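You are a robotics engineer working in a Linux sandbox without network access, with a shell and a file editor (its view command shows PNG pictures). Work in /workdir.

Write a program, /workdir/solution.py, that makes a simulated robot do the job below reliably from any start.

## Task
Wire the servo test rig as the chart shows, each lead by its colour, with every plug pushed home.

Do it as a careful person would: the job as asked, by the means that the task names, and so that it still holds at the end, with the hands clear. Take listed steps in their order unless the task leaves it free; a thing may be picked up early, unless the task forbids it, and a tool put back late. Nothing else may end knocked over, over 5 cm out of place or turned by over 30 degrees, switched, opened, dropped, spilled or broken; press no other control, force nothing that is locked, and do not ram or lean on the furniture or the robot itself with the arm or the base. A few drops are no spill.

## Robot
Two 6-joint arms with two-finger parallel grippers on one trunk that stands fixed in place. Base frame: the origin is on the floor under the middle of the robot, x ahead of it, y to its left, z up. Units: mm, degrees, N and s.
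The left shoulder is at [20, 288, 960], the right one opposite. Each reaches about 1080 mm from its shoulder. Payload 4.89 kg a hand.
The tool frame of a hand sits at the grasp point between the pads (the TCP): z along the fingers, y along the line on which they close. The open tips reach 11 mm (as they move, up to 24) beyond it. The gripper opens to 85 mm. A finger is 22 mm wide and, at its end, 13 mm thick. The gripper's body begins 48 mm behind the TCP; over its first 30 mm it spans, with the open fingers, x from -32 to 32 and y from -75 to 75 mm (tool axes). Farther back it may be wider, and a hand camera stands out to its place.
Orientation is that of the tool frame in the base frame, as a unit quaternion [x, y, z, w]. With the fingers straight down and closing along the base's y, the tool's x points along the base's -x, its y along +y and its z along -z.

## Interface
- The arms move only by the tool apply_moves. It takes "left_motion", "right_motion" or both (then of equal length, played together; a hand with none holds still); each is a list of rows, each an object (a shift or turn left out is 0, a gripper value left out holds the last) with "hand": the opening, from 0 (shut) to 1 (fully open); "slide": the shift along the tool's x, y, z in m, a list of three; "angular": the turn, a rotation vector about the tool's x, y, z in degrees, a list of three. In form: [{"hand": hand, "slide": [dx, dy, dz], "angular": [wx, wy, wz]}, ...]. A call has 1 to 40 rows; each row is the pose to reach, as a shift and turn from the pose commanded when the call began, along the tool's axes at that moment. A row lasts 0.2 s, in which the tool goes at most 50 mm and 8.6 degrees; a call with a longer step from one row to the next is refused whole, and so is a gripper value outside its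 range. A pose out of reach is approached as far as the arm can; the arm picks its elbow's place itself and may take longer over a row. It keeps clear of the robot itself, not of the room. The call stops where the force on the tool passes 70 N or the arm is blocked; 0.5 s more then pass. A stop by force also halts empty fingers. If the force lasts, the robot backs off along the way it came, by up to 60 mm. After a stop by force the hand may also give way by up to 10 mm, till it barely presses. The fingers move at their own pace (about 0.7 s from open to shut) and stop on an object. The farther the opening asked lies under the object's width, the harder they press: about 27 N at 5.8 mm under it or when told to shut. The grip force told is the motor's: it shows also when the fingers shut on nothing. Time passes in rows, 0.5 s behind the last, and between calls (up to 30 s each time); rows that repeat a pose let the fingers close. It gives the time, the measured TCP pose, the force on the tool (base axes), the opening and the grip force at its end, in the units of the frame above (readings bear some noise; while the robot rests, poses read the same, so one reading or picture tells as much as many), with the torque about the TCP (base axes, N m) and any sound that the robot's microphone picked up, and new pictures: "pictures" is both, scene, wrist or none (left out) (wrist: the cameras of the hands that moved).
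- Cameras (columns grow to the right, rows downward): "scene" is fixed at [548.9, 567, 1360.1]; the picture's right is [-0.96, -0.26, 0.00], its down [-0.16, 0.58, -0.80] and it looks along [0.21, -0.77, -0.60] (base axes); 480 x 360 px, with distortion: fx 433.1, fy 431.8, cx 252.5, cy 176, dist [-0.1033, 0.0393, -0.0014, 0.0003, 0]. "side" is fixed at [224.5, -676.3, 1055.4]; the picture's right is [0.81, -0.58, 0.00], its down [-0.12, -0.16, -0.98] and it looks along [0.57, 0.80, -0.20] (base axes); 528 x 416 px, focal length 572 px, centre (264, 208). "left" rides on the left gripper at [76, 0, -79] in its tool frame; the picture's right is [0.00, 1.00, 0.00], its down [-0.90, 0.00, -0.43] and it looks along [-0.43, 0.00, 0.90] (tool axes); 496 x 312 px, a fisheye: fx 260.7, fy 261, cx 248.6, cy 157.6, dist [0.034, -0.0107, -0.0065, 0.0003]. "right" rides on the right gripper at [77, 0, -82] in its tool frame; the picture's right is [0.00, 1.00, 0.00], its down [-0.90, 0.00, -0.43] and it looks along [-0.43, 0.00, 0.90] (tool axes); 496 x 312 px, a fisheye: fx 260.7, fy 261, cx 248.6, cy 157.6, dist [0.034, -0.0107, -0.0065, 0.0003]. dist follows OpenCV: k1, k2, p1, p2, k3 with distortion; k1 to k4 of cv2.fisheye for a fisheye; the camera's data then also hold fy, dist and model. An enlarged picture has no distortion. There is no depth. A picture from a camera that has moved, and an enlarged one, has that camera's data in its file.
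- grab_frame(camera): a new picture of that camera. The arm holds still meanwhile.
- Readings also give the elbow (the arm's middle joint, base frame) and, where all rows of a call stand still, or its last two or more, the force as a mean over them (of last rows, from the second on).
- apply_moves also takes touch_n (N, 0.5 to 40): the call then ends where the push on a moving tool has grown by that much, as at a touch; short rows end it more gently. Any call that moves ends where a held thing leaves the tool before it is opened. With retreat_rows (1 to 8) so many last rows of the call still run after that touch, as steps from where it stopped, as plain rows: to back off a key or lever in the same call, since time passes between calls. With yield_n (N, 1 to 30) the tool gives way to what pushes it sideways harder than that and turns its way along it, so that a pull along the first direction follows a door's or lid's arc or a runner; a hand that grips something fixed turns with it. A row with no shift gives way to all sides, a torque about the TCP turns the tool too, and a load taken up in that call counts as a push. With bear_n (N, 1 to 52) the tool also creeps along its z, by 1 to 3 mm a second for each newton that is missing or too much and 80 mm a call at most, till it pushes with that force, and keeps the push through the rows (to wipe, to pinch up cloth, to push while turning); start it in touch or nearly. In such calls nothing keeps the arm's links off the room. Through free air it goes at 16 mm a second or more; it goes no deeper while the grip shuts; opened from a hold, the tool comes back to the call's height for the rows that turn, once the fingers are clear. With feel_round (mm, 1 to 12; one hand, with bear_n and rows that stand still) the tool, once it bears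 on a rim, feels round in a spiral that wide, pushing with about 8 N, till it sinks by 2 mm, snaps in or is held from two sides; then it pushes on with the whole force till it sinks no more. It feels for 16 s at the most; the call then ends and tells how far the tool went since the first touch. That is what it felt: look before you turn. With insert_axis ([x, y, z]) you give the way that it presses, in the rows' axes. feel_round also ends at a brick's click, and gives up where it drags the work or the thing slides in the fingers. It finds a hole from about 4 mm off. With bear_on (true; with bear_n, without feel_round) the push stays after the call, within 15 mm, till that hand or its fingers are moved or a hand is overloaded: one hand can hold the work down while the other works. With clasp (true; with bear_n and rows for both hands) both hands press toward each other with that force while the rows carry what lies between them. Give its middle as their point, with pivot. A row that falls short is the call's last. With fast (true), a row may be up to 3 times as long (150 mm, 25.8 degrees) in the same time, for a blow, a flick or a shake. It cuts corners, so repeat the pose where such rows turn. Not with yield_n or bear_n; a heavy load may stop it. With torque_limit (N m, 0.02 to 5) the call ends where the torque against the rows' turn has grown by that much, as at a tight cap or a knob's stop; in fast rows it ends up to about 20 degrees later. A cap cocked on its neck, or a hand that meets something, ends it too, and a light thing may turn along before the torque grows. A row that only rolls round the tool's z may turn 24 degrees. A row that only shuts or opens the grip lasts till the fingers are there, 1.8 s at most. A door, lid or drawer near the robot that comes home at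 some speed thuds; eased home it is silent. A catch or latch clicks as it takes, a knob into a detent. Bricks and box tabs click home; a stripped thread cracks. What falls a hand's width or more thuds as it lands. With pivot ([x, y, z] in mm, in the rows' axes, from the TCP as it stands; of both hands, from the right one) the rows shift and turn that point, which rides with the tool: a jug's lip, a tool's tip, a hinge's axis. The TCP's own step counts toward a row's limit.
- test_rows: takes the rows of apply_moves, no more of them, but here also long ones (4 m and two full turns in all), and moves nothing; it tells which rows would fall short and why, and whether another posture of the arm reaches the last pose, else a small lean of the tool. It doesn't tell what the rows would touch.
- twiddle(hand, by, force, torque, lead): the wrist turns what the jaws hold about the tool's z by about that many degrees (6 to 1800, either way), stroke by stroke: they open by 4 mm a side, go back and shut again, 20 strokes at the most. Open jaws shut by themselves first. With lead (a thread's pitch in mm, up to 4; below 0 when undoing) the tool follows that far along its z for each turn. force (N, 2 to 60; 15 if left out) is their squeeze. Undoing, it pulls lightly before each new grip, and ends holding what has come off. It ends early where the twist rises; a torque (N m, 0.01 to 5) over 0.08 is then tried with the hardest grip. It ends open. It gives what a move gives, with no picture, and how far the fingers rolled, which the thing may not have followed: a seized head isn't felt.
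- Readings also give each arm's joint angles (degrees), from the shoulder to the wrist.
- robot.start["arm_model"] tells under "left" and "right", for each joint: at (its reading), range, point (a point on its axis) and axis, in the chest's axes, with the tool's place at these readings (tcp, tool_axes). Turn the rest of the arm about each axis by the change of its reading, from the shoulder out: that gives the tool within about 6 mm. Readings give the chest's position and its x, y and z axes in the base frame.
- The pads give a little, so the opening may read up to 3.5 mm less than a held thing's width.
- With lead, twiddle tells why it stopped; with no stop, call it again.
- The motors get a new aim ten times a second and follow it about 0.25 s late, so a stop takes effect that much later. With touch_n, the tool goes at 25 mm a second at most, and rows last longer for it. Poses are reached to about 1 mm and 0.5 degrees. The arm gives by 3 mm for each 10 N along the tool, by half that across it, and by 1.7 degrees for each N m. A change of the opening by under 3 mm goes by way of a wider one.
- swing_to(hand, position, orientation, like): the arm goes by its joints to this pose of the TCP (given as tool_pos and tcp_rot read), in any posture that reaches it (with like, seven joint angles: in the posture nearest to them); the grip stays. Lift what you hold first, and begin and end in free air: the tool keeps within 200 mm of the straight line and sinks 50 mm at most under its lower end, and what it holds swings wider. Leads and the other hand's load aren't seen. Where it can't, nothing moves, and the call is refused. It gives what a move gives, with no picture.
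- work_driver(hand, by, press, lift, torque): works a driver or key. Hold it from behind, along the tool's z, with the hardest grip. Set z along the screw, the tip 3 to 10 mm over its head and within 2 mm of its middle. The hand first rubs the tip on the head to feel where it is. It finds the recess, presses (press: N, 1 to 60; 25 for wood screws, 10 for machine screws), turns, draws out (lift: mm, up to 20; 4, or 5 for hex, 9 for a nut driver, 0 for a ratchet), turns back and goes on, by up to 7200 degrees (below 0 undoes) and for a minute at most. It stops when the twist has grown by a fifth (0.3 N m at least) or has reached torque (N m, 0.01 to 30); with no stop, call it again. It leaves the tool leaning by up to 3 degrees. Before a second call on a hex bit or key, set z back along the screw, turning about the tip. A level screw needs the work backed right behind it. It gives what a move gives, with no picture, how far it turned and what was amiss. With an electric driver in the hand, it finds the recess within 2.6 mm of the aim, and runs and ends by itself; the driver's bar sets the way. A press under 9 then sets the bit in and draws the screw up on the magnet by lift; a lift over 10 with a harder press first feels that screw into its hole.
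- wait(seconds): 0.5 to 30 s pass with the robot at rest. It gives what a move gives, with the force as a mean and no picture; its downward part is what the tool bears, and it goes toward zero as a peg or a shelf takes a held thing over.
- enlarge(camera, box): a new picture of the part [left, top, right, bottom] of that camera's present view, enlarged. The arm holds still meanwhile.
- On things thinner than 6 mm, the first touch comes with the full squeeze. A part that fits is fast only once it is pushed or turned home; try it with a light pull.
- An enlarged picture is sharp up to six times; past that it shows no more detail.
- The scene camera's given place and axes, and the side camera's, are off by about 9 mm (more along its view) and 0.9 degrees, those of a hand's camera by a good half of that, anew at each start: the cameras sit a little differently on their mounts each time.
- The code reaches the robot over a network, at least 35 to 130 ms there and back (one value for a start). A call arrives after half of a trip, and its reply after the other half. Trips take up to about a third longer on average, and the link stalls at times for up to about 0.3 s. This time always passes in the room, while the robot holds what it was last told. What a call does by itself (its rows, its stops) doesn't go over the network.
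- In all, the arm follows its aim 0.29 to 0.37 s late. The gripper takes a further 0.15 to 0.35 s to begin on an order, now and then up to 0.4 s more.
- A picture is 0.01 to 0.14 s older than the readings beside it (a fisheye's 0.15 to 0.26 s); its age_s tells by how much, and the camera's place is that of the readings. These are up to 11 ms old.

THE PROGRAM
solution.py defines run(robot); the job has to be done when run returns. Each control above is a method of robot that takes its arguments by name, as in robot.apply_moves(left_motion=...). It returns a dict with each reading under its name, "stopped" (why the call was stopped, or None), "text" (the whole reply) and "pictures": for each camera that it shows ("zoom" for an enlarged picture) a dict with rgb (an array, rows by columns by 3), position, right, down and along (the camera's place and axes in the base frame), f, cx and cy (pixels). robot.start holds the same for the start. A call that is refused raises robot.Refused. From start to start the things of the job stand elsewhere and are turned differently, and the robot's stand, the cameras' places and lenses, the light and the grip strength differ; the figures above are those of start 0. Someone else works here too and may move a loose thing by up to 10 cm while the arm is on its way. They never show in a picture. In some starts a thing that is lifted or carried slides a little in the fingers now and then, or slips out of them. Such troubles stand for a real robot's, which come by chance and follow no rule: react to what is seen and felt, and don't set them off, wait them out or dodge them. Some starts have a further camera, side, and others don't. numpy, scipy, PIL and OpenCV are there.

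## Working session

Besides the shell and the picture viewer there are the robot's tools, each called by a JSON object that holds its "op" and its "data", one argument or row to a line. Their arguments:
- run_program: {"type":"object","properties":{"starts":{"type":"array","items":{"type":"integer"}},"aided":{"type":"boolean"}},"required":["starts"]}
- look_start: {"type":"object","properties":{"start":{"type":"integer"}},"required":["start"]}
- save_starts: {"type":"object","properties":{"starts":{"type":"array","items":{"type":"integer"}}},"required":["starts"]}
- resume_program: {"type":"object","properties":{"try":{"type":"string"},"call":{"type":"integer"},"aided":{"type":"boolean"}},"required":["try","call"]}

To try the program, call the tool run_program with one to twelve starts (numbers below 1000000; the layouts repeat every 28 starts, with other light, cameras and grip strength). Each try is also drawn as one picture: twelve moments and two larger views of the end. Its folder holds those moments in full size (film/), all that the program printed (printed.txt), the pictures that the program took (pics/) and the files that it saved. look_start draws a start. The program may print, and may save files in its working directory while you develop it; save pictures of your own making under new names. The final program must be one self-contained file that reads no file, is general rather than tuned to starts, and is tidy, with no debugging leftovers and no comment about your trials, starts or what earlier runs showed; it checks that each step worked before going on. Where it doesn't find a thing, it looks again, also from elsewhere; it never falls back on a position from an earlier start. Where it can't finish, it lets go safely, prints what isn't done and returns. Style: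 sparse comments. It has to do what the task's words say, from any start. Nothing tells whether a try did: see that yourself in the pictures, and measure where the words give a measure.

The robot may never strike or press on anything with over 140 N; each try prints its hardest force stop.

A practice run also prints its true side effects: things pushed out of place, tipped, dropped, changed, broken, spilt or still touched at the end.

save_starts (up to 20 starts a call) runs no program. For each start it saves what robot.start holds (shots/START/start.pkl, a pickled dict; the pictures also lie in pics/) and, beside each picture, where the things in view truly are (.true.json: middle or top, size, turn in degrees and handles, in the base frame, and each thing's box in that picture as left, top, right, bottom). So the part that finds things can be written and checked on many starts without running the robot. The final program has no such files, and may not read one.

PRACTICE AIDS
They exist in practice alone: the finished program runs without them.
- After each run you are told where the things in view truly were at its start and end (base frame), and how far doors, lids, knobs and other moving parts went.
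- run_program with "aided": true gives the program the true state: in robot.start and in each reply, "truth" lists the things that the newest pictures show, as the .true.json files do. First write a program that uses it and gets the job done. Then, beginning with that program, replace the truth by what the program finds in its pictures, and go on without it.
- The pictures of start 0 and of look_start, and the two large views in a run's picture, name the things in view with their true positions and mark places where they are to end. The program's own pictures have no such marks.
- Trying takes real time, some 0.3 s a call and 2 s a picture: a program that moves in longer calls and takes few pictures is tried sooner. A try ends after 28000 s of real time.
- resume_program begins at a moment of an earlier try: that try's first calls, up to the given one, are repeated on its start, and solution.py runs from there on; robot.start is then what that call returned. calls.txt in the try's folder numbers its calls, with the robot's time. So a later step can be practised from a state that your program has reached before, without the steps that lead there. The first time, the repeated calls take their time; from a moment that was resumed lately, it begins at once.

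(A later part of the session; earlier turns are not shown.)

```bash
cd /workdir && wc -l src/*.py dev_*.py && cat src/10_core.py src/20_rig.py
```

```text
  263 src/10_core.py
  156 src/20_rig.py
   40 src/30_chart.py
  176 src/40_plugs.py
   90 src/50_tangle.py
  374 src/60_job.py
   15 src/70_run.py
   70 dev_hooks.py
   28 dev_log.py
 1212 total
"""Wires the servo test rig as its chart shows. Lengths in mm, angles in degrees."""
from collections import Counter
from functools import cache, cached_property
from itertools import product

import cv2
import numpy as np
from numpy.lib.stride_tricks import sliding_window_view
from scipy.ndimage import gaussian_filter1d
from scipy.optimize import least_squares
from scipy.spatial.transform import Rotation

X, Y, Z = AXES = np.eye(3)

# The rig's sockets from left to right: name, offset from the hub's middle, shape,
# and the face's brightness between the hole (0) and its rim (1).
SOCKETS = [
    ("JOYSTICK OUT", 192, "flat", 0.55), ("SUPPLY OUT", 123, "round", 0.9),
    ("PAD", 58, "flat", 0.1), ("POWER", 20, "round", 0.1),
    ("CH 1", -20, "square", 0.1), ("CH 2", -58, "square", 0.1),
    ("ELBOW IN", -111, "square", 0.05), ("ELBOW OUT", -149, "square", 0.05),
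    ("WRIST IN", -201, "square", 0.05), ("WRIST OUT", -239, "square", 0.05),
]
HOLES = {"flat": (13.0, 5.5), "round": (6.5, 6.5), "square": (13.2, 9.2)}
SOCKET_HEIGHT = 30.0
HUB_WIDTH = 158.0
BOARD_LIP = 5.0
BENCH_DEPTH, BENCH_LEFT, BENCH_RIGHT = 267.0, 245.0, -325.0

SHAPES = {"white": "flat", "red": "round", "yellow": "square", "blue": "square"}
NOSES = {"flat": 9.0, "round": 10.0, "square": 13.0}
BODY = np.array([23.0, 16.0, 12.0])
FRONT = BODY[0] / 2
CABLE_LENGTH = 270.0
ROUNDING = 1.0
EDGE_BIAS = 0.13

FULL_OPENING = 85.0
FINGER_REACH = 24.0
FINGER_WIDTH = 22.0
LEAN = 12.0

MOST_ROUNDS = 45
# Ways to look over the bench: each hand's half in so many rows and columns, from this offset.
SURVEYS = [(1, (-15, 15, 210)), (1, (-60, 15, 240)), (2, (0, 0, 150)), (2, (-30, 30, 150)), (3, (-10, -20, 130))]


class Trouble(Exception):
    pass


def turn(axis, degrees):
    return Rotation.from_rotvec(np.asarray(axis) * degrees, degrees=True).as_matrix()


def rotvec(matrix):
    return Rotation.from_matrix(matrix).as_rotvec(degrees=True)


def heading(direction):
    return np.degrees(np.arctan2(direction[1], direction[0]))


def wrap(degrees):
    return (degrees + 180) % 360 - 180


def unit(v):
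    return v / (np.linalg.norm(v, axis=-1, keepdims=True) + 1e-9)


def stance(yaw=0.0, lean=LEAN, roll=0.0):
    """Tool axes with the fingers down, leaning towards the heading `yaw`."""
    return turn(Z, yaw) @ turn(X, roll) @ turn(Y, 180 - lean)


class Pose:
    def __init__(self, p, R):
        self.p, self.R = np.asarray(p, float), np.asarray(R, float)

    def __call__(self, points):
        return np.asarray(points) @ self.R.T + self.p

    def __matmul__(self, other):
        return Pose(self(other.p), self.R @ other.R)

    def inverse(self):
        return Pose(-self.R.T @ self.p, self.R.T)

    def shifted(self, by):
        return Pose(self.p + by, self.R)

    def nudged(self, six):
        return self @ Pose(six[:3], turn(six[3:6], 1))

    @property
    def yaw(self):
        return heading(self.R[:, 0])


def camera_pose(picture):
    axes = np.column_stack([picture["right"], picture["down"], picture["along"]])
    return Pose(picture["position"], Rotation.from_matrix(axes).as_matrix())


def tints(rgb):
    """How much each pixel has of each lead's colour; a lead stands out by about 1."""
    logs = np.log(np.float32(rgb) + 6)
    warm, cool = logs[..., 0] - logs[..., 1], logs[..., 2] - logs[..., 1]
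    grey = (abs(warm) < 0.2) & (abs(cool) < 0.15)
    if grey.any():
        warm, cool = warm - np.median(warm[grey]), cool - np.median(cool[grey])
    glare = np.clip((np.float32(rgb[..., :2].min(axis=-1)) - 225) / 25, 0, 1)
    return {"white": logs.min(axis=-1) / 0.35, "red": np.tanh(warm / 1.3) / 0.75,
            "yellow": np.tanh(-cool / 1.3) * (1.25 + 0.6 * glare), "blue": cool / 0.6}


class View:
    """A hand camera's picture with the camera's pose."""

    def __init__(self, picture, pose):
        self.picture, self.pose = picture, pose
        self.rgb = picture["rgb"]

    def project(self, points):
        c = self.picture
        q = (np.asarray(points) - self.pose.p) @ self.pose.R
        if c.get("model") == "fisheye":
            r = np.hypot(q[..., 0], q[..., 1]) + 1e-9
            t = np.arctan2(r, q[..., 2])
            scale = t * np.polyval([*c["dist"][::-1], 1.0], t * t) / r
        else:
            scale = 1 / np.maximum(q[..., 2], 1e-3)
        return q[..., :2] * scale[..., None] * (c["f"], c.get("fy", c["f"])) + (c["cx"], c["cy"])

    def ray(self, pixel):
        c = self.picture
        q = (np.asarray(pixel, float) - (c["cx"], c["cy"])) / (c["f"], c.get("fy", c["f"]))
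        if c.get("model") == "fisheye":
            r = t = np.linalg.norm(q) + 1e-9
            for _ in range(5):
                t = r / np.polyval([*c["dist"][::-1], 1.0], t * t)
            q = q / r * np.tan(t)
        return unit(self.pose.R @ np.append(q, 1.0))

    def inside(self, pixels, margin=0):
        h, w = self.rgb.shape[:2]
        return np.all((pixels >= margin) & (pixels <= np.array([w, h]) - 1 - margin), axis=-1)

    @cached_property
    def tints(self):
        return tints(cv2.GaussianBlur(self.rgb, (0, 0), 0.3 + self.picture["f"] / 1500))

    def sample(self, points, colour=None):
        """The picture, or its tint of one colour, at a grid of points in space."""
        uv = self.project(points).astype(np.float32)
        image = np.float32(self.tints[colour] if colour else self.rgb)
        return cv2.remap(image, uv[..., 0], uv[..., 1], cv2.INTER_LINEAR, borderMode=cv2.BORDER_REPLICATE)


def grid(centre, across, down, half_width, half_height, per_mm):
    u = np.arange(-round(half_width * per_mm), round(half_width * per_mm) + 1) / per_mm
    v = np.arange(-round(half_height * per_mm), round(half_height * per_mm) + 1) / per_mm
    return centre + u[None, :, None] * across + v[:, None, None] * down


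class Hand:
    def __init__(self, robot, side):
        self.robot, self.side = robot, side
        self.sign = 1 if side == "left" else -1
        self.read(robot.start)
        self.lens = robot.start["pictures"][side]
        self.stated_mounts = [self.pose.inverse() @ camera_pose(self.lens)]
        self.mount_error = np.zeros(6)

    def read(self, reply):
        rotation = Rotation.from_quat(reply[self.side + "_tcp_rot"]).as_matrix()
        self.pose = Pose(reply[self.side + "_tool_pos"], rotation)
        self.force = np.array(reply[self.side + "_wrist_force"])
        self.width = reply[self.side + "_gripper_width"]
        return reply

    @property
    def mount(self):
        """The camera's pose in the tool frame."""
        p = np.mean([m.p for m in self.stated_mounts], axis=0)
        R = Rotation.from_matrix([m.R for m in self.stated_mounts]).mean().as_matrix()
        return Pose(p, R).nudged(self.mount_error)

    def rows(self, path, step):
        rows, back, last = [], self.pose.inverse(), Pose(np.zeros(3), np.eye(3))
        for target in path:
            goal = back @ target
            spin = rotvec(last.R.T @ goal.R)
            n = int(max(np.linalg.norm(goal.p - last.p) / step, np.linalg.norm(spin) / 7)) + 1
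            for k in range(1, n + 1):
                rows.append({"slide": list((last.p + (goal.p - last.p) * k / n) / 1000),
                             "angular": list(rotvec(last.R @ turn(spin, k / n)))})
            last = goal
        return rows

    def move(self, *path, step=40.0, opening=None, rest=0, **options):
        """Goes through the poses of `path`; no pose means standing still."""
        while True:
            rows = self.rows(path or [self.pose], step)
            rows += rows[-1:] * rest
            if len(rows) <= 40 or step >= 45:
                break
            step = min(step * 1.25, 45)
        if opening is not None:
            rows = [dict(row, hand=opening / FULL_OPENING) for row in rows]
        return self.read(self.robot.apply_moves(**{self.side + "_motion": rows}, **options))

    def go(self, *path, **options):
        """A move through free air."""
        reply = self.move(*path, **options)
        if not reply["stopped"] and np.linalg.norm(self.pose.p - path[-1].p) > 4:
            reply = self.move(path[-1], **options)
        if reply["stopped"] or np.linalg.norm(self.pose.p - path[-1].p) > 6:
            raise Trouble(f"the {self.side} hand did not arrive ({reply['stopped']})")

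    def reaches(self, *path):
        rows = [self.rows([pose], 4000)[-1] for pose in path]
        return not any("fall short" in key for key in self.robot.test_rows(**{self.side + "_motion": rows}))

    def rise(self, height):
        """The pose straight above the present one, at `height` or higher."""
        return self.pose.shifted(Z * max(0, height - self.pose.p[2]))

    def settle(self, target, within=0.5):
        for _ in range(3):
            if (np.linalg.norm(self.pose.p - target.p) < within
                    and np.linalg.norm(rotvec(self.pose.R.T @ target.R)) < 0.6):
                break
            self.go(target, touch_n=12)

    def park(self):
        home = Pose([480, 380 * self.sign, 1020], stance())
        if np.linalg.norm(self.pose.p - home.p) > 20:
            self.go(self.rise(920), home)

    def aimed(self, target, distance, axes):
        """The tool pose that has `target` in the middle of the picture."""
        camera = Pose(np.zeros(3), axes) @ self.mount
        return Pose(target - distance * camera.R[:, 2] - camera.p, axes)

    def snapshot(self):
        picture = self.robot.grab_frame(camera=self.side)["pictures"][self.side]
        return View(picture, camera_pose(picture).nudged(self.mount_error))

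    def look(self, points, margin=0.0):
        """An enlarged picture of the place round `points`."""
        points = np.atleast_2d(points)
        points = (points[:, None] + margin * np.vstack([np.eye(3), -np.eye(3)])).reshape(-1, 3)
        uv = View(self.lens, self.pose @ self.mount).project(points)
        size = np.array(self.lens["rgb"].shape[1::-1])
        low = np.clip(uv.min(axis=0), 0, size - 41)
        high = np.clip(uv.max(axis=0), low + 40, size - 1)
        reply = self.robot.enlarge(camera=self.side, box=[int(v) for v in (*low, *high)])
        picture = reply["pictures"]["zoom"]
        self.stated_mounts.append(self.pose.inverse() @ camera_pose(picture))
        return View(picture, camera_pose(picture).nudged(self.mount_error))


# ---------------------------------------------------------------- the rig

def teal(rgb):
    hsv = cv2.cvtColor(cv2.GaussianBlur(rgb, (0, 0), 1), cv2.COLOR_RGB2HSV)
    mask = cv2.inRange(hsv, (85, 85, 35), (99, 255, 248))
    return cv2.morphologyEx(mask, cv2.MORPH_CLOSE, np.ones((5, 5), np.uint8))


def teal_rays(view):
    """Rays to the middles of a picture's large teal patches."""
    _, _, stats, middles = cv2.connectedComponentsWithStats(teal(view.rgb))
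    return [(view.pose.p, view.ray(middle)) for middle in middles[1:][stats[1:, cv2.CC_STAT_AREA] > 700]]


def nearest_point(rays):
    across = [np.eye(3) - np.outer(d, d) for _, d in rays]
    return np.linalg.solve(sum(across), sum(a @ p for a, (p, _) in zip(across, rays)))


def socket_match(image, index, per_mm):
    _, _, shape, face = SOCKETS[index]
    w, h = HOLES[shape]
    x, y, _ = np.moveaxis(grid(np.zeros(3), X, Y, w / 2 + 2.5, h / 2 + 2.5, per_mm), -1, 0)
    edge = np.hypot(x, y) - w / 2 if shape == "round" else np.maximum(abs(x) - w / 2, abs(y) - h / 2)
    template = np.clip(edge * per_mm + 0.5, 0, 1) - (1 - face) * np.clip((edge - 0.8) * per_mm + 0.5, 0, 1)
    template = cv2.GaussianBlur(template.astype(np.float32), (0, 0), 1.2)
    grey = image[..., 0] if 2 <= index <= 5 else image.mean(axis=2)
    top, left = template.shape[0] // 2, template.shape[1] // 2
    score = cv2.matchTemplate(np.ascontiguousarray(grey) + 1, template, cv2.TM_CCOEFF_NORMED)
    return np.pad(np.nan_to_num(score), ((top, top), (left, left)))


def peak(score):
    """Highest value of a map and its place, to a part of a pixel."""
    v, u = np.unravel_index(np.argmax(score[1:-1, 1:-1]), np.subtract(score.shape, 2))
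    patch = score[v:v + 3, u:u + 3]
    fine = [np.clip((a - c) / (2 * (a + c - 2 * b) - 1e-9), -1, 1) for a, b, c in (patch[1], patch[:, 1])]
    return patch[1, 1], np.array([u + 1, v + 1]) + fine


class Rig:
    """The rig's frame: origin amid the hub's sockets, x into the faces, y to the left."""

    def __init__(self, pose):
        self.pose = pose
        self.sightings = []

    @property
    def bench(self):
        return self.pose.p[2] - SOCKET_HEIGHT

    def socket(self, index):
        return Pose(self.pose([0, SOCKETS[index][1], 0]), self.pose.R)

    def clear_of(self, points):
        """Whether points lie in front of the rig's board."""
        return self.pose.inverse()(points)[..., 0].max() < -BOARD_LIP - 2

    def on_bench(self, point, margin):
        x, y, _ = self.pose.inverse()(point)
        return x > -BENCH_DEPTH + margin and BENCH_RIGHT + margin < y < BENCH_LEFT - margin

    def easy(self, plug, margin=0):
        """Whether a plug lies so that the hand can take it and turn it to a socket."""
        yaw, x = abs(wrap(plug.yaw - self.pose.yaw)), self.pose.inverse()(plug.p)[0]
        most = np.interp(x, [-130, -65, -55], [150, 100, 55])
        return yaw < most - margin and self.clear_of(patch(plug, -15, 8 + margin, 26))

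    def row_shift(self, view, reach):
        """The shift that best lays the row of sockets on the picture."""
        per_mm, best = 3, (-1, np.zeros(3))
        ahead, left, _ = self.pose.R.T
        shown = [i for i in range(len(SOCKETS)) if view.inside(view.project(self.socket(i).p), -60)]
        sight = unit(np.mean([self.socket(i).p for i in shown or [3]], axis=0) - view.pose.p)
        for depth in np.arange(-reach, reach + 1, 6):
            total = 0
            for i in shown:
                points = grid(self.socket(i).p + depth * sight, -left, -Z, reach + 12, reach + 10, per_mm)
                score = socket_match(view.sample(points), i, per_mm)
                total = total + np.maximum(cv2.dilate(score, np.ones((3, 3))), 0) ** 3
            if shown and total.max() > best[0]:
                v, u = np.unravel_index(np.argmax(total), total.shape)
                best = total.max(), points[v, u] - self.socket(shown[-1]).p
        return best[1]

    def sight(self, hand, view, reach):
        """Notes where the picture shows sockets; returns how many it shows."""
        shift, per_mm, found = self.row_shift(view, reach), 8, []
        for i in range(len(SOCKETS)):
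            points = grid(self.socket(i).p + shift, -self.pose.R[:, 1], -Z, 12, 10, per_mm)
            if not view.inside(view.project(points[20:-20, 20:-20]), 1).all():
                continue
            score, (u, v) = peak(socket_match(view.sample(points), i, per_mm))
            if score > 0.65:
                place = points[0, 0] - (u * self.pose.R[:, 1] + v * Z) / per_mm
                found.append((hand, view.picture, i, view.project(place)))
        if len(found) >= 2:
            self.sightings += found
        return len(found)

    def adjust(self, hands):
        """Fits the rig's pose and the cameras' mounts to all sightings; returns the misfits."""
        stated = [camera_pose(picture) for _, picture, _, _ in self.sightings]

        def unpack(x):
            return Pose(x[:3], turn(Z, x[3])), dict(zip(hands, x[4:].reshape(-1, 6)))

        def misfit(x):
            pose, errors = unpack(x)
            pixels = [(View(picture, camera.nudged(errors[hand])).project(pose([0, SOCKETS[i][1], 0])) - uv)
                      * 1000 / picture["f"]
                      for (hand, picture, i, uv), camera in zip(self.sightings, stated)]
            mounts = x[4:] / np.tile([5, 5, 10, 0.5, 0.5, 0.5], len(hands))
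            return np.concatenate([np.ravel(pixels), mounts, [x[3] / 5]])

        start = np.concatenate([self.pose.p, [self.pose.yaw], *[hand.mount_error for hand in hands]])
        fit = least_squares(misfit, start, loss="soft_l1", f_scale=1.5)
        self.pose, errors = unpack(fit.x)
        for hand in hands:
            hand.mount_error = errors[hand]
        return np.linalg.norm(fit.fun[:2 * len(stated)].reshape(-1, 2), axis=1)


def find_rig(hands):
    for ahead, aside, lean in ((640, 170, 15), (560, 280, 25), (600, 120, 0), (660, 230, 30)):
        for hand in hands:
            hand.go(Pose([ahead, aside * hand.sign, 1040], stance(0, lean)), opening=FULL_OPENING, rest=1)
        hubs = []
        for rays in product(*[teal_rays(hand.snapshot()) for hand in hands]):
            point = nearest_point(rays)
            if all(np.linalg.norm(np.cross(point - p, d)) < 20 and (point - p) @ d > 0 for p, d in rays):
                hubs.append(point)
        if hubs:
            # The chart shows a teal hub too, but higher up.
            return Rig(Pose(min(hubs, key=lambda hub: hub[2]) - (25, 0, 12), np.eye(3)))
    raise Trouble("the rig was not found")


def calibrate(rig, hand, hands):
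    """Looks at the sockets from many sides, which places both the rig and the camera."""
    middle = 60 if hand.side == "left" else -110
    looks = [(-middle / 2, 290, 0, 25, 0), (0, 220, -30, 30, 0), (70, 220, 30, 15, 0), (60, 215, 0, 48, 0),
             (0, 215, 0, 28, 22), (50, 215, 0, 28, -22), (0, 175, 0, 25, 0)]
    good = 0
    for aside, distance, yaw, lean, roll in looks:
        target = rig.pose([0, middle + (aside if not good else aside * hand.sign), 0])
        pose = hand.aimed(target, distance, stance(rig.pose.yaw + yaw * hand.sign, lean, roll * hand.sign))
        hand.go(pose.shifted(Z * max(0, rig.bench + 95 - pose.p[2])), opening=FULL_OPENING, rest=2)
        view = hand.look([target + side * 0.36 * distance * rig.pose.R[:, 1] for side in (-1, 1)], 15)
        if rig.sight(hand, view, 12 if good else 42) >= 2:
            good += 1
            misfits = rig.adjust(hands)
    if good < 4 or np.median(misfits) > 3:
        raise Trouble(f"the {hand.side} camera could not place the sockets")
```

```bash
cd /workdir && cat src/30_chart.py src/40_plugs.py src/50_tangle.py
```

```text
# ---------------------------------------------------------------- the chart

def chart_wiring(view, rig):
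    """The sockets that the chart's line of each colour joins; None if the picture is unclear."""
    left, down = rig.pose.R[:, 1], rig.pose.R @ turn(Y, -60) @ -X
    points = grid(rig.pose([185, -15, 103]), -left, down, 260, 110, 2)
    sheet = view.sample(points)
    count, labels, stats, _ = cv2.connectedComponentsWithStats(teal(np.uint8(sheet)))
    if count < 2:
        return None
    hub = np.argwhere(labels == 1 + np.argmax(stats[1:, cv2.CC_STAT_AREA]))[:, ::-1]
    corners = cv2.boxPoints(cv2.minAreaRect(np.float32(hub)))
    start, end = sorted(sorted(corners, key=lambda corner: corner[1])[2:], key=lambda corner: corner[0])
    across = (end - start) / HUB_WIDTH
    below = np.array([-across[1], across[0]])
    wiring, colours = {}, tints(sheet)
    for index, (_, offset, _, _) in enumerate(SOCKETS):
        # The drawing is to scale: look at the paper just below each socket.
        x, y = np.meshgrid(np.arange(-12, 12, 0.5) - offset, np.arange(5, 16, 0.5))
        uv = np.float32((start + end) / 2 + x[..., None] * across + y[..., None] * below)
        strips = {colour: np.median(cv2.remap(np.float32(tint), uv, None, cv2.INTER_LINEAR), axis=0)
                  for colour, tint in colours.items()}
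        dark = np.ptp(strips.pop("white")) > 0.6
        colour = max(strips, key=lambda name: strips[name].max())
        if strips[colour].max() > 0.45 or dark:
            wiring.setdefault(colour if strips[colour].max() > 0.45 else "white", []).append(index)
    fitting = all([SOCKETS[i][2] for i in wiring.get(colour, [])] == [shape] * 2 for colour, shape in SHAPES.items())
    return wiring if fitting else None


def read_chart(rig, hand):
    for distance, yaw, lean in ((430, 0, 42), (470, 0, 35), (400, -8, 48), (500, 8, 45)):
        pose = hand.aimed(rig.pose([185, -15, 125]), distance, stance(rig.pose.yaw + yaw, lean))
        hand.go(hand.pose.shifted(Z * 40 - X * 40), pose, opening=FULL_OPENING, rest=2)
        wiring = chart_wiring(hand.look(rig.pose(grid(np.array([185, -15, 103]), Y, Z, 220, 80, 0.05)).reshape(-1, 3)), rig)
        if wiring:
            return wiring
    raise Trouble("the chart could not be read")


# ---------------------------------------------------------------- plugs in pictures
# A plug's frame: origin amid its body, x towards the nose, z up when it lies flat.

def tail_radius(x):
    return np.interp(x, [-23, -22.5, -FRONT], [2.0, 2.75, 3.75])


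def on_plug(points, margin=0.0, nose=0.0):
    """Whether points in a plug's frame lie in its body, its nose or the start of its cable."""
    x, y, z = np.moveaxis(points, -1, 0)
    body = np.linalg.norm(np.maximum(abs(points) - BODY / 2 + ROUNDING, 0), axis=-1) < ROUNDING + margin
    tail = (x < 0) & (x > -34) & (np.hypot(y, z) < tail_radius(x) + margin)
    return body | tail | (x > 0) & (x < FRONT + nose + margin) & (abs(y) < 6 + margin) & (abs(z) < 4 + margin)


def outline(eye):
    """Points on a plug's silhouette and their outward normals; all in the plug's frame."""
    core, points, normals = BODY / 2 - ROUNDING, [], []
    for along in range(3):
        i, j = (along + 1) % 3, (along + 2) % 3
        for a, b in ((1, 1), (1, -1), (-1, 1), (-1, -1)):
            corner = a * core[i] * AXES[i] + b * core[j] * AXES[j]
            if (a * (eye - corner)[i] > 0) != (b * (eye - corner)[j] > 0):
                normal = unit(np.cross(AXES[along], eye - corner))
                normal *= np.sign(normal @ corner)
                for t in np.arange(-core[along], core[along] + 0.1):
                    points.append(corner + ROUNDING * normal + t * AXES[along])
                    normals.append(normal)
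    for normal in np.outer((1, -1), unit(np.cross(X, eye))):
        for x in np.arange(-21.5, -FRONT):
            points.append(x * X + tail_radius(x) * normal)
            normals.append(normal)
    points, normals = np.array(points), np.array(normals)
    rays = (points + 0.8 * normals)[:, None] + np.arange(-30, 30)[:, None] * unit(eye - points)[:, None]
    free = ~on_plug(rays).any(axis=1)
    return points[free], normals[free]


def edges(view, colour, pose, reach, flanks):
    """Silhouette points, where the picture has its edges near them, the normals and the edges' strength."""
    points, normals = outline(pose.inverse()(view.pose.p))
    keep = flanks | (abs(points[:, 1]) < 7.2)
    points, normals = points[keep], normals[keep]
    offsets = np.arange(-reach - 2, reach + 2.01, 0.1)
    profiles = view.sample(pose(points[:, None] + offsets[:, None] * normals[:, None]), colour)
    blur = max(0.25, 0.7 * np.linalg.norm(view.pose.p - pose.p) / view.picture["f"])
    fall = -gaussian_filter1d(profiles, blur / 0.1, axis=1, order=1) * 25 * blur
    best = np.argmax(np.tanh(fall) * np.exp(-0.5 * (offsets / reach) ** 2) * (abs(offsets) <= reach), axis=1)
    each = np.arange(len(best))
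    for _ in range(5):
        near = np.clip(best[:, None] + [-1, 0, 1], 0, len(offsets) - 1)
        best = near[each, np.take_along_axis(fall, near, 1).argmax(axis=1)]
    seen = pose(points + (offsets[best, None] + EDGE_BIAS) * normals)
    return points, seen, normals @ pose.R.T, np.clip(fall[each, best] / 0.35, 0, 1)


def fit_plug(views, colour, guess, spread, reaches=(4, 2.5, 1.5, 1), flanks=True):
    """Lays a plug's silhouette on the pictures, letting it stray from `guess` by about `spread`.

    Returns its pose and the share of the silhouette that the pictures bear out."""
    change = np.zeros(6)
    for reach in reaches:
        found = [edges(view, colour, guess.nudged(change), reach, flanks) for view in views]
        points, seen, normals, strength = (np.concatenate(part) for part in zip(*found))

        def gaps(six):
            return np.sum((guess.nudged(six)(points) - seen) * normals, axis=1)

        def misfit(six):
            scaled = gaps(six) / (0.25 * reach)
            return np.concatenate([0.6 * strength * np.sign(scaled) * np.sqrt(np.log1p(scaled ** 2)), six / spread])

        change = least_squares(misfit, change, x_scale=spread, max_nfev=15).x
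    return guess.nudged(change), np.mean(strength * (abs(gaps(change)) < 0.6))


def best_fit(views, colour, guesses, *settings):
    return max((fit_plug(views, colour, guess, *settings) for guess in guesses), key=lambda fit: fit[1])


def disc(diameter):
    return cv2.getStructuringElement(cv2.MORPH_ELLIPSE, (diameter, diameter))


def grown(mask, by):
    return cv2.dilate(np.uint8(mask), disc(2 * by + 1)) > 0


def filtered(image, kernel):
    return cv2.filter2D(np.float32(image), -1, np.float32(kernel), borderType=cv2.BORDER_REPLICATE)


@cache
def plug_templates():
    """For every tenth degree of heading: the weights of a body with its tail, and of a ring round them."""
    cores, rings = [], []
    for yaw in range(0, 360, 10):
        local = grid(np.zeros(3), Y, X, 32, 32, 1).reshape(-1, 3) @ turn(Z, yaw)
        body = on_plug(local) & (local[:, 0] > -FRONT)
        tail = on_plug(local) & (local[:, 0] < -16)
        ring = on_plug(local, 7) & ~on_plug(local, 3.5) & (local[:, 0] > -30)
        cores.append(0.8 * body / body.sum() + 0.2 * tail / tail.sum())
        rings.append(ring / ring.sum())
    return np.float32(cores).T, np.float32(rings).T


class Plan:
    """A picture laid out on the level plane through `centre`, one cell to the mm."""

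    def __init__(self, view, centre, half_length, half_width):
        self.view = view
        self.points = grid(centre, Y, X, half_width, half_length, 1)
        self.seen = view.inside(view.project(self.points), 1)
        self.shares = {colour: np.clip((view.sample(self.points, colour) - low) / 0.25, 0, 1) * self.seen
                       for colour, low in (("red", 0.35), ("yellow", 0.42), ("blue", 0.48))}
        self.cables = {colour: share > 0.6 for colour, share in self.shares.items()}
        plain = ~grown(sum(self.shares.values()) > 0.3, 1) & self.seen
        light = view.sample(self.points, "white")
        around = cv2.blur(light * plain, (25, 25)) / (cv2.blur(np.float32(plain), (25, 25)) + 1e-3)
        light = np.where(plain, light, around)
        ground = cv2.morphologyEx(cv2.morphologyEx(light, cv2.MORPH_CLOSE, disc(3)), cv2.MORPH_OPEN, disc(23))
        self.shares["white"] = np.clip((light - ground - 0.15) / 0.35, 0, 1) * plain
        self.cables["white"] = (self.ridges(light) > 0.22) & (self.shares["white"] > 0.3)

    @staticmethod
    def ridges(light):
        """By how much a streak as wide as a cable is brighter than both its sides."""
        heights = []
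        for yaw in range(0, 180, 15):
            x, y, _ = np.moveaxis(grid(np.zeros(3), Y, X, 10, 10, 1) @ turn(Z, yaw), -1, 0)
            bands = [np.exp(-(y - side) ** 2 / 1.5) * (abs(x) < 6) for side in (0, -4.5, 4.5)]
            middle, one, other = (filtered(light, band / band.sum()) for band in bands)
            heights.append(middle - np.maximum(one, other))
        return np.max(heights, axis=0)

    def at(self, image, points):
        """The values of a map at points in space; nothing outside it."""
        cell = np.round(np.asarray(points) - self.points[0, 0])[..., :2].astype(int)
        inside = np.all((cell >= 0) & (cell < image.shape), axis=-1)
        return image[cell[..., 0] * inside, cell[..., 1] * inside] * inside

    def silhouette(self, pose, margin, nose=0.0):
        """The cells on which a plug at `pose` appears."""
        mask = np.zeros(self.seen.shape, bool)
        rays = self.points - self.view.pose.p
        rays /= rays[..., 2:]
        middles = self.points + rays * (pose.p[2] - self.points[..., 2:])
        near = np.linalg.norm(middles - pose.p, axis=-1) < 45
        for height in np.linspace(-6, 6, 5):
            mask[near] |= on_plug(pose.inverse()(middles[near] + height * rays[near]), margin, nose)
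        return mask

    def plugs(self, colour, most):
        """The poses that look most like a plug's, with their scores; a cable may lie across."""
        share, found = self.shares[colour].copy(), []
        others = np.any([mask for name, mask in self.cables.items() if name != colour], axis=0)
        thick = grown(cv2.morphologyEx(np.uint8(others), cv2.MORPH_OPEN, disc(9)), 2)
        hidden = grown(others, 1) & ~thick
        cores, rings = plug_templates()
        for _ in range(most):
            likely = filtered(share, disc(17) / disc(17).sum())[::2, ::2]
            cells = 2 * np.column_stack(np.unravel_index(np.argsort(-likely, axis=None), likely.shape))
            v, u = cells[:min(1200, np.count_nonzero(likely > 0.3))].T
            if not len(v):
                break
            own, shown = (sliding_window_view(np.pad(np.float32(image), 32), (65, 65))[v, u].reshape(len(v), -1)
                          for image in (share, np.maximum(share, 0.55 * hidden)))
            scores = shown @ cores - 0.9 * own @ rings
            i, k = np.unravel_index(np.argmax(scores), scores.shape)
            if scores[i, k] < 0.4:
                break
            found.append((scores[i, k], Pose(self.points[v[i], u[i]], turn(Z, 10 * k))))
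            share[self.silhouette(found[-1][1], 1.5)] = 0
        return found


# ---------------------------------------------------------------- room round a loose plug

def patch(pose, back, ahead, aside):
    """Points on a rectangle in the frame of `pose`."""
    middle = np.array([(back + ahead) / 2, 0, 0])
    return pose(grid(middle, Y, X, aside, (ahead - back) / 2, 0.5).reshape(-1, 3))


def level(pose):
    return Pose(pose.p, turn(Z, pose.yaw))


class Plug:
    """A loose plug and what lies round it on `plan`."""

    def __init__(self, colour, pose, plan, score):
        self.colour, self.pose, self.plan, self.score = colour, pose, plan, score
        self.nose = NOSES[SHAPES[colour]]
        self.socket = None

    def weigh_room(self, plugs):
        plan, pose = self.plan, level(self.pose)
        own = plan.silhouette(self.pose, 2.5, self.nose)
        self.bodies = np.zeros_like(own)
        for other in plugs:
            if np.linalg.norm((other.pose.p - pose.p)[:2]) > 9:
                self.bodies |= plan.silhouette(other.pose, 0, other.nose) & ~own
        self.clutter = self.bodies.copy()
        for colour, mask in plan.cables.items():
            self.clutter |= mask & ~own if colour in (self.colour, "white") else mask
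        if self.colour != "white":
            self.clutter |= plan.silhouette(self.pose, -1.5) & (plan.shares[self.colour] < 0.3) & (
                np.linalg.norm(plan.points - pose.p, axis=-1) < 12)
        self.hemmed = (plan.at(self.clutter, patch(pose, -16, 10, 11)).sum() > 2
                       or plan.at(self.bodies, patch(pose, -16, 9, 26)).any())
        self.crowded = plan.at(self.clutter, patch(pose, -20, 12, 30)).sum() > 2
        self.nose_caught = plan.at(self.clutter, patch(pose, 10, FRONT + self.nose + 3, 11)).sum() > 2

    def cable(self):
        """Poses along the cable from the plug on, 4 mm apart, x towards the plug."""
        plan, share = self.plan, self.plan.shares[self.colour] * self.plan.cables[self.colour]
        poses, unseen = [level(self.pose).nudged([-22, 0, 0, 0, 0, 0])], 0
        while len(poses) < 32 and unseen < 6:
            def likeness(bend):
                ahead = poses[-1].nudged([0, 0, 0, 0, 0, bend])(grid(-9 * X, Y, X, 1, 7, 1))
                return plan.at(share, ahead).mean() - abs(bend) / 300
            step = poses[-1].nudged([0, 0, 0, 0, 0, max(range(-20, 21, 2), key=likeness) * 0.6])
            weights = plan.at(share, step(grid(-4 * X, Y, X, 4, 1, 1))).sum(axis=0)
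            aside = weights @ np.arange(-4, 5) / (weights.sum() + 1)
            unseen = 0 if weights.sum() > 4 else unseen + 1
            poses.append(step.nudged([-4, aside, 0, 0, 0, 0]))
        return poses[:len(poses) - unseen]


def towed(plug, start, end):
    """The poses that a plug goes through as its cable is drawn from `start` to `end`."""
    length, poses = np.linalg.norm((plug.p - start)[:2]), [plug]
    for point in np.linspace(start, end, 7)[1:]:
        tow = unit((poses[-1].p - point) * (1, 1, 0))
        poses.append(Pose(point + length * tow, turn(Z, heading(tow))))
    return poses


def plan_tow(plug, rig):
    """Where to pinch a plug's cable and where to draw it, so that the plug comes to lie free."""
    plan, cable, options = plug.plan, plug.cable(), []
    line = np.array([pose.p for pose in cable])
    clutter = plug.clutter & (np.linalg.norm(plan.points[..., None, :2] - line[:, :2], axis=-1).min(axis=-1) > 5)
    clutter |= np.any([mask for name, mask in plan.cables.items() if name not in (plug.colour, "white")], axis=0)
    for count, pinch in list(enumerate(cable))[1:-2:2]:
        if plan.at(clutter, patch(pinch, -14, 14, 22)).sum() > 1 or not rig.clear_of(patch(pinch, -12, 12, 22)):
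            continue
        for bearing in range(-100, 101, 20):
            way = turn(Z, pinch.yaw + bearing) @ -X
            for distance in (20, 35, 50, 70, 90):
                end = pinch.p + distance * way
                path = towed(level(plug.pose), pinch.p, end)
                fingers = patch(Pose(end, path[-1].R), -12, 12, 22)
                if not (rig.clear_of(fingers) and rig.on_bench(end, 5) and rig.on_bench(path[-1].p, 30)):
                    continue
                swept = np.concatenate([patch(pose, -12, 12, 8) for pose in path[1:]])
                cost = (0.6 * plan.at(clutter, patch(path[-1], -22, 26, 16)).sum()
                        + 0.1 * plan.at(clutter, patch(path[-1], -22, 14, 32)).sum()
                        + 0.3 * plan.at(clutter, fingers).sum() + 0.04 * plan.at(clutter, swept).sum()
                        + 0.5 * plan.at(plug.bodies, swept).sum() + 30 * (not rig.easy(path[-1], 10))
                        + distance / 20 + count / 4 + abs(bearing) / 40 + abs(path[-1].yaw) / 20)
                options.append((cost, pinch, Pose(end, path[-1].R)))
    return min(options, key=lambda option: option[0])[1:] if options else None
```

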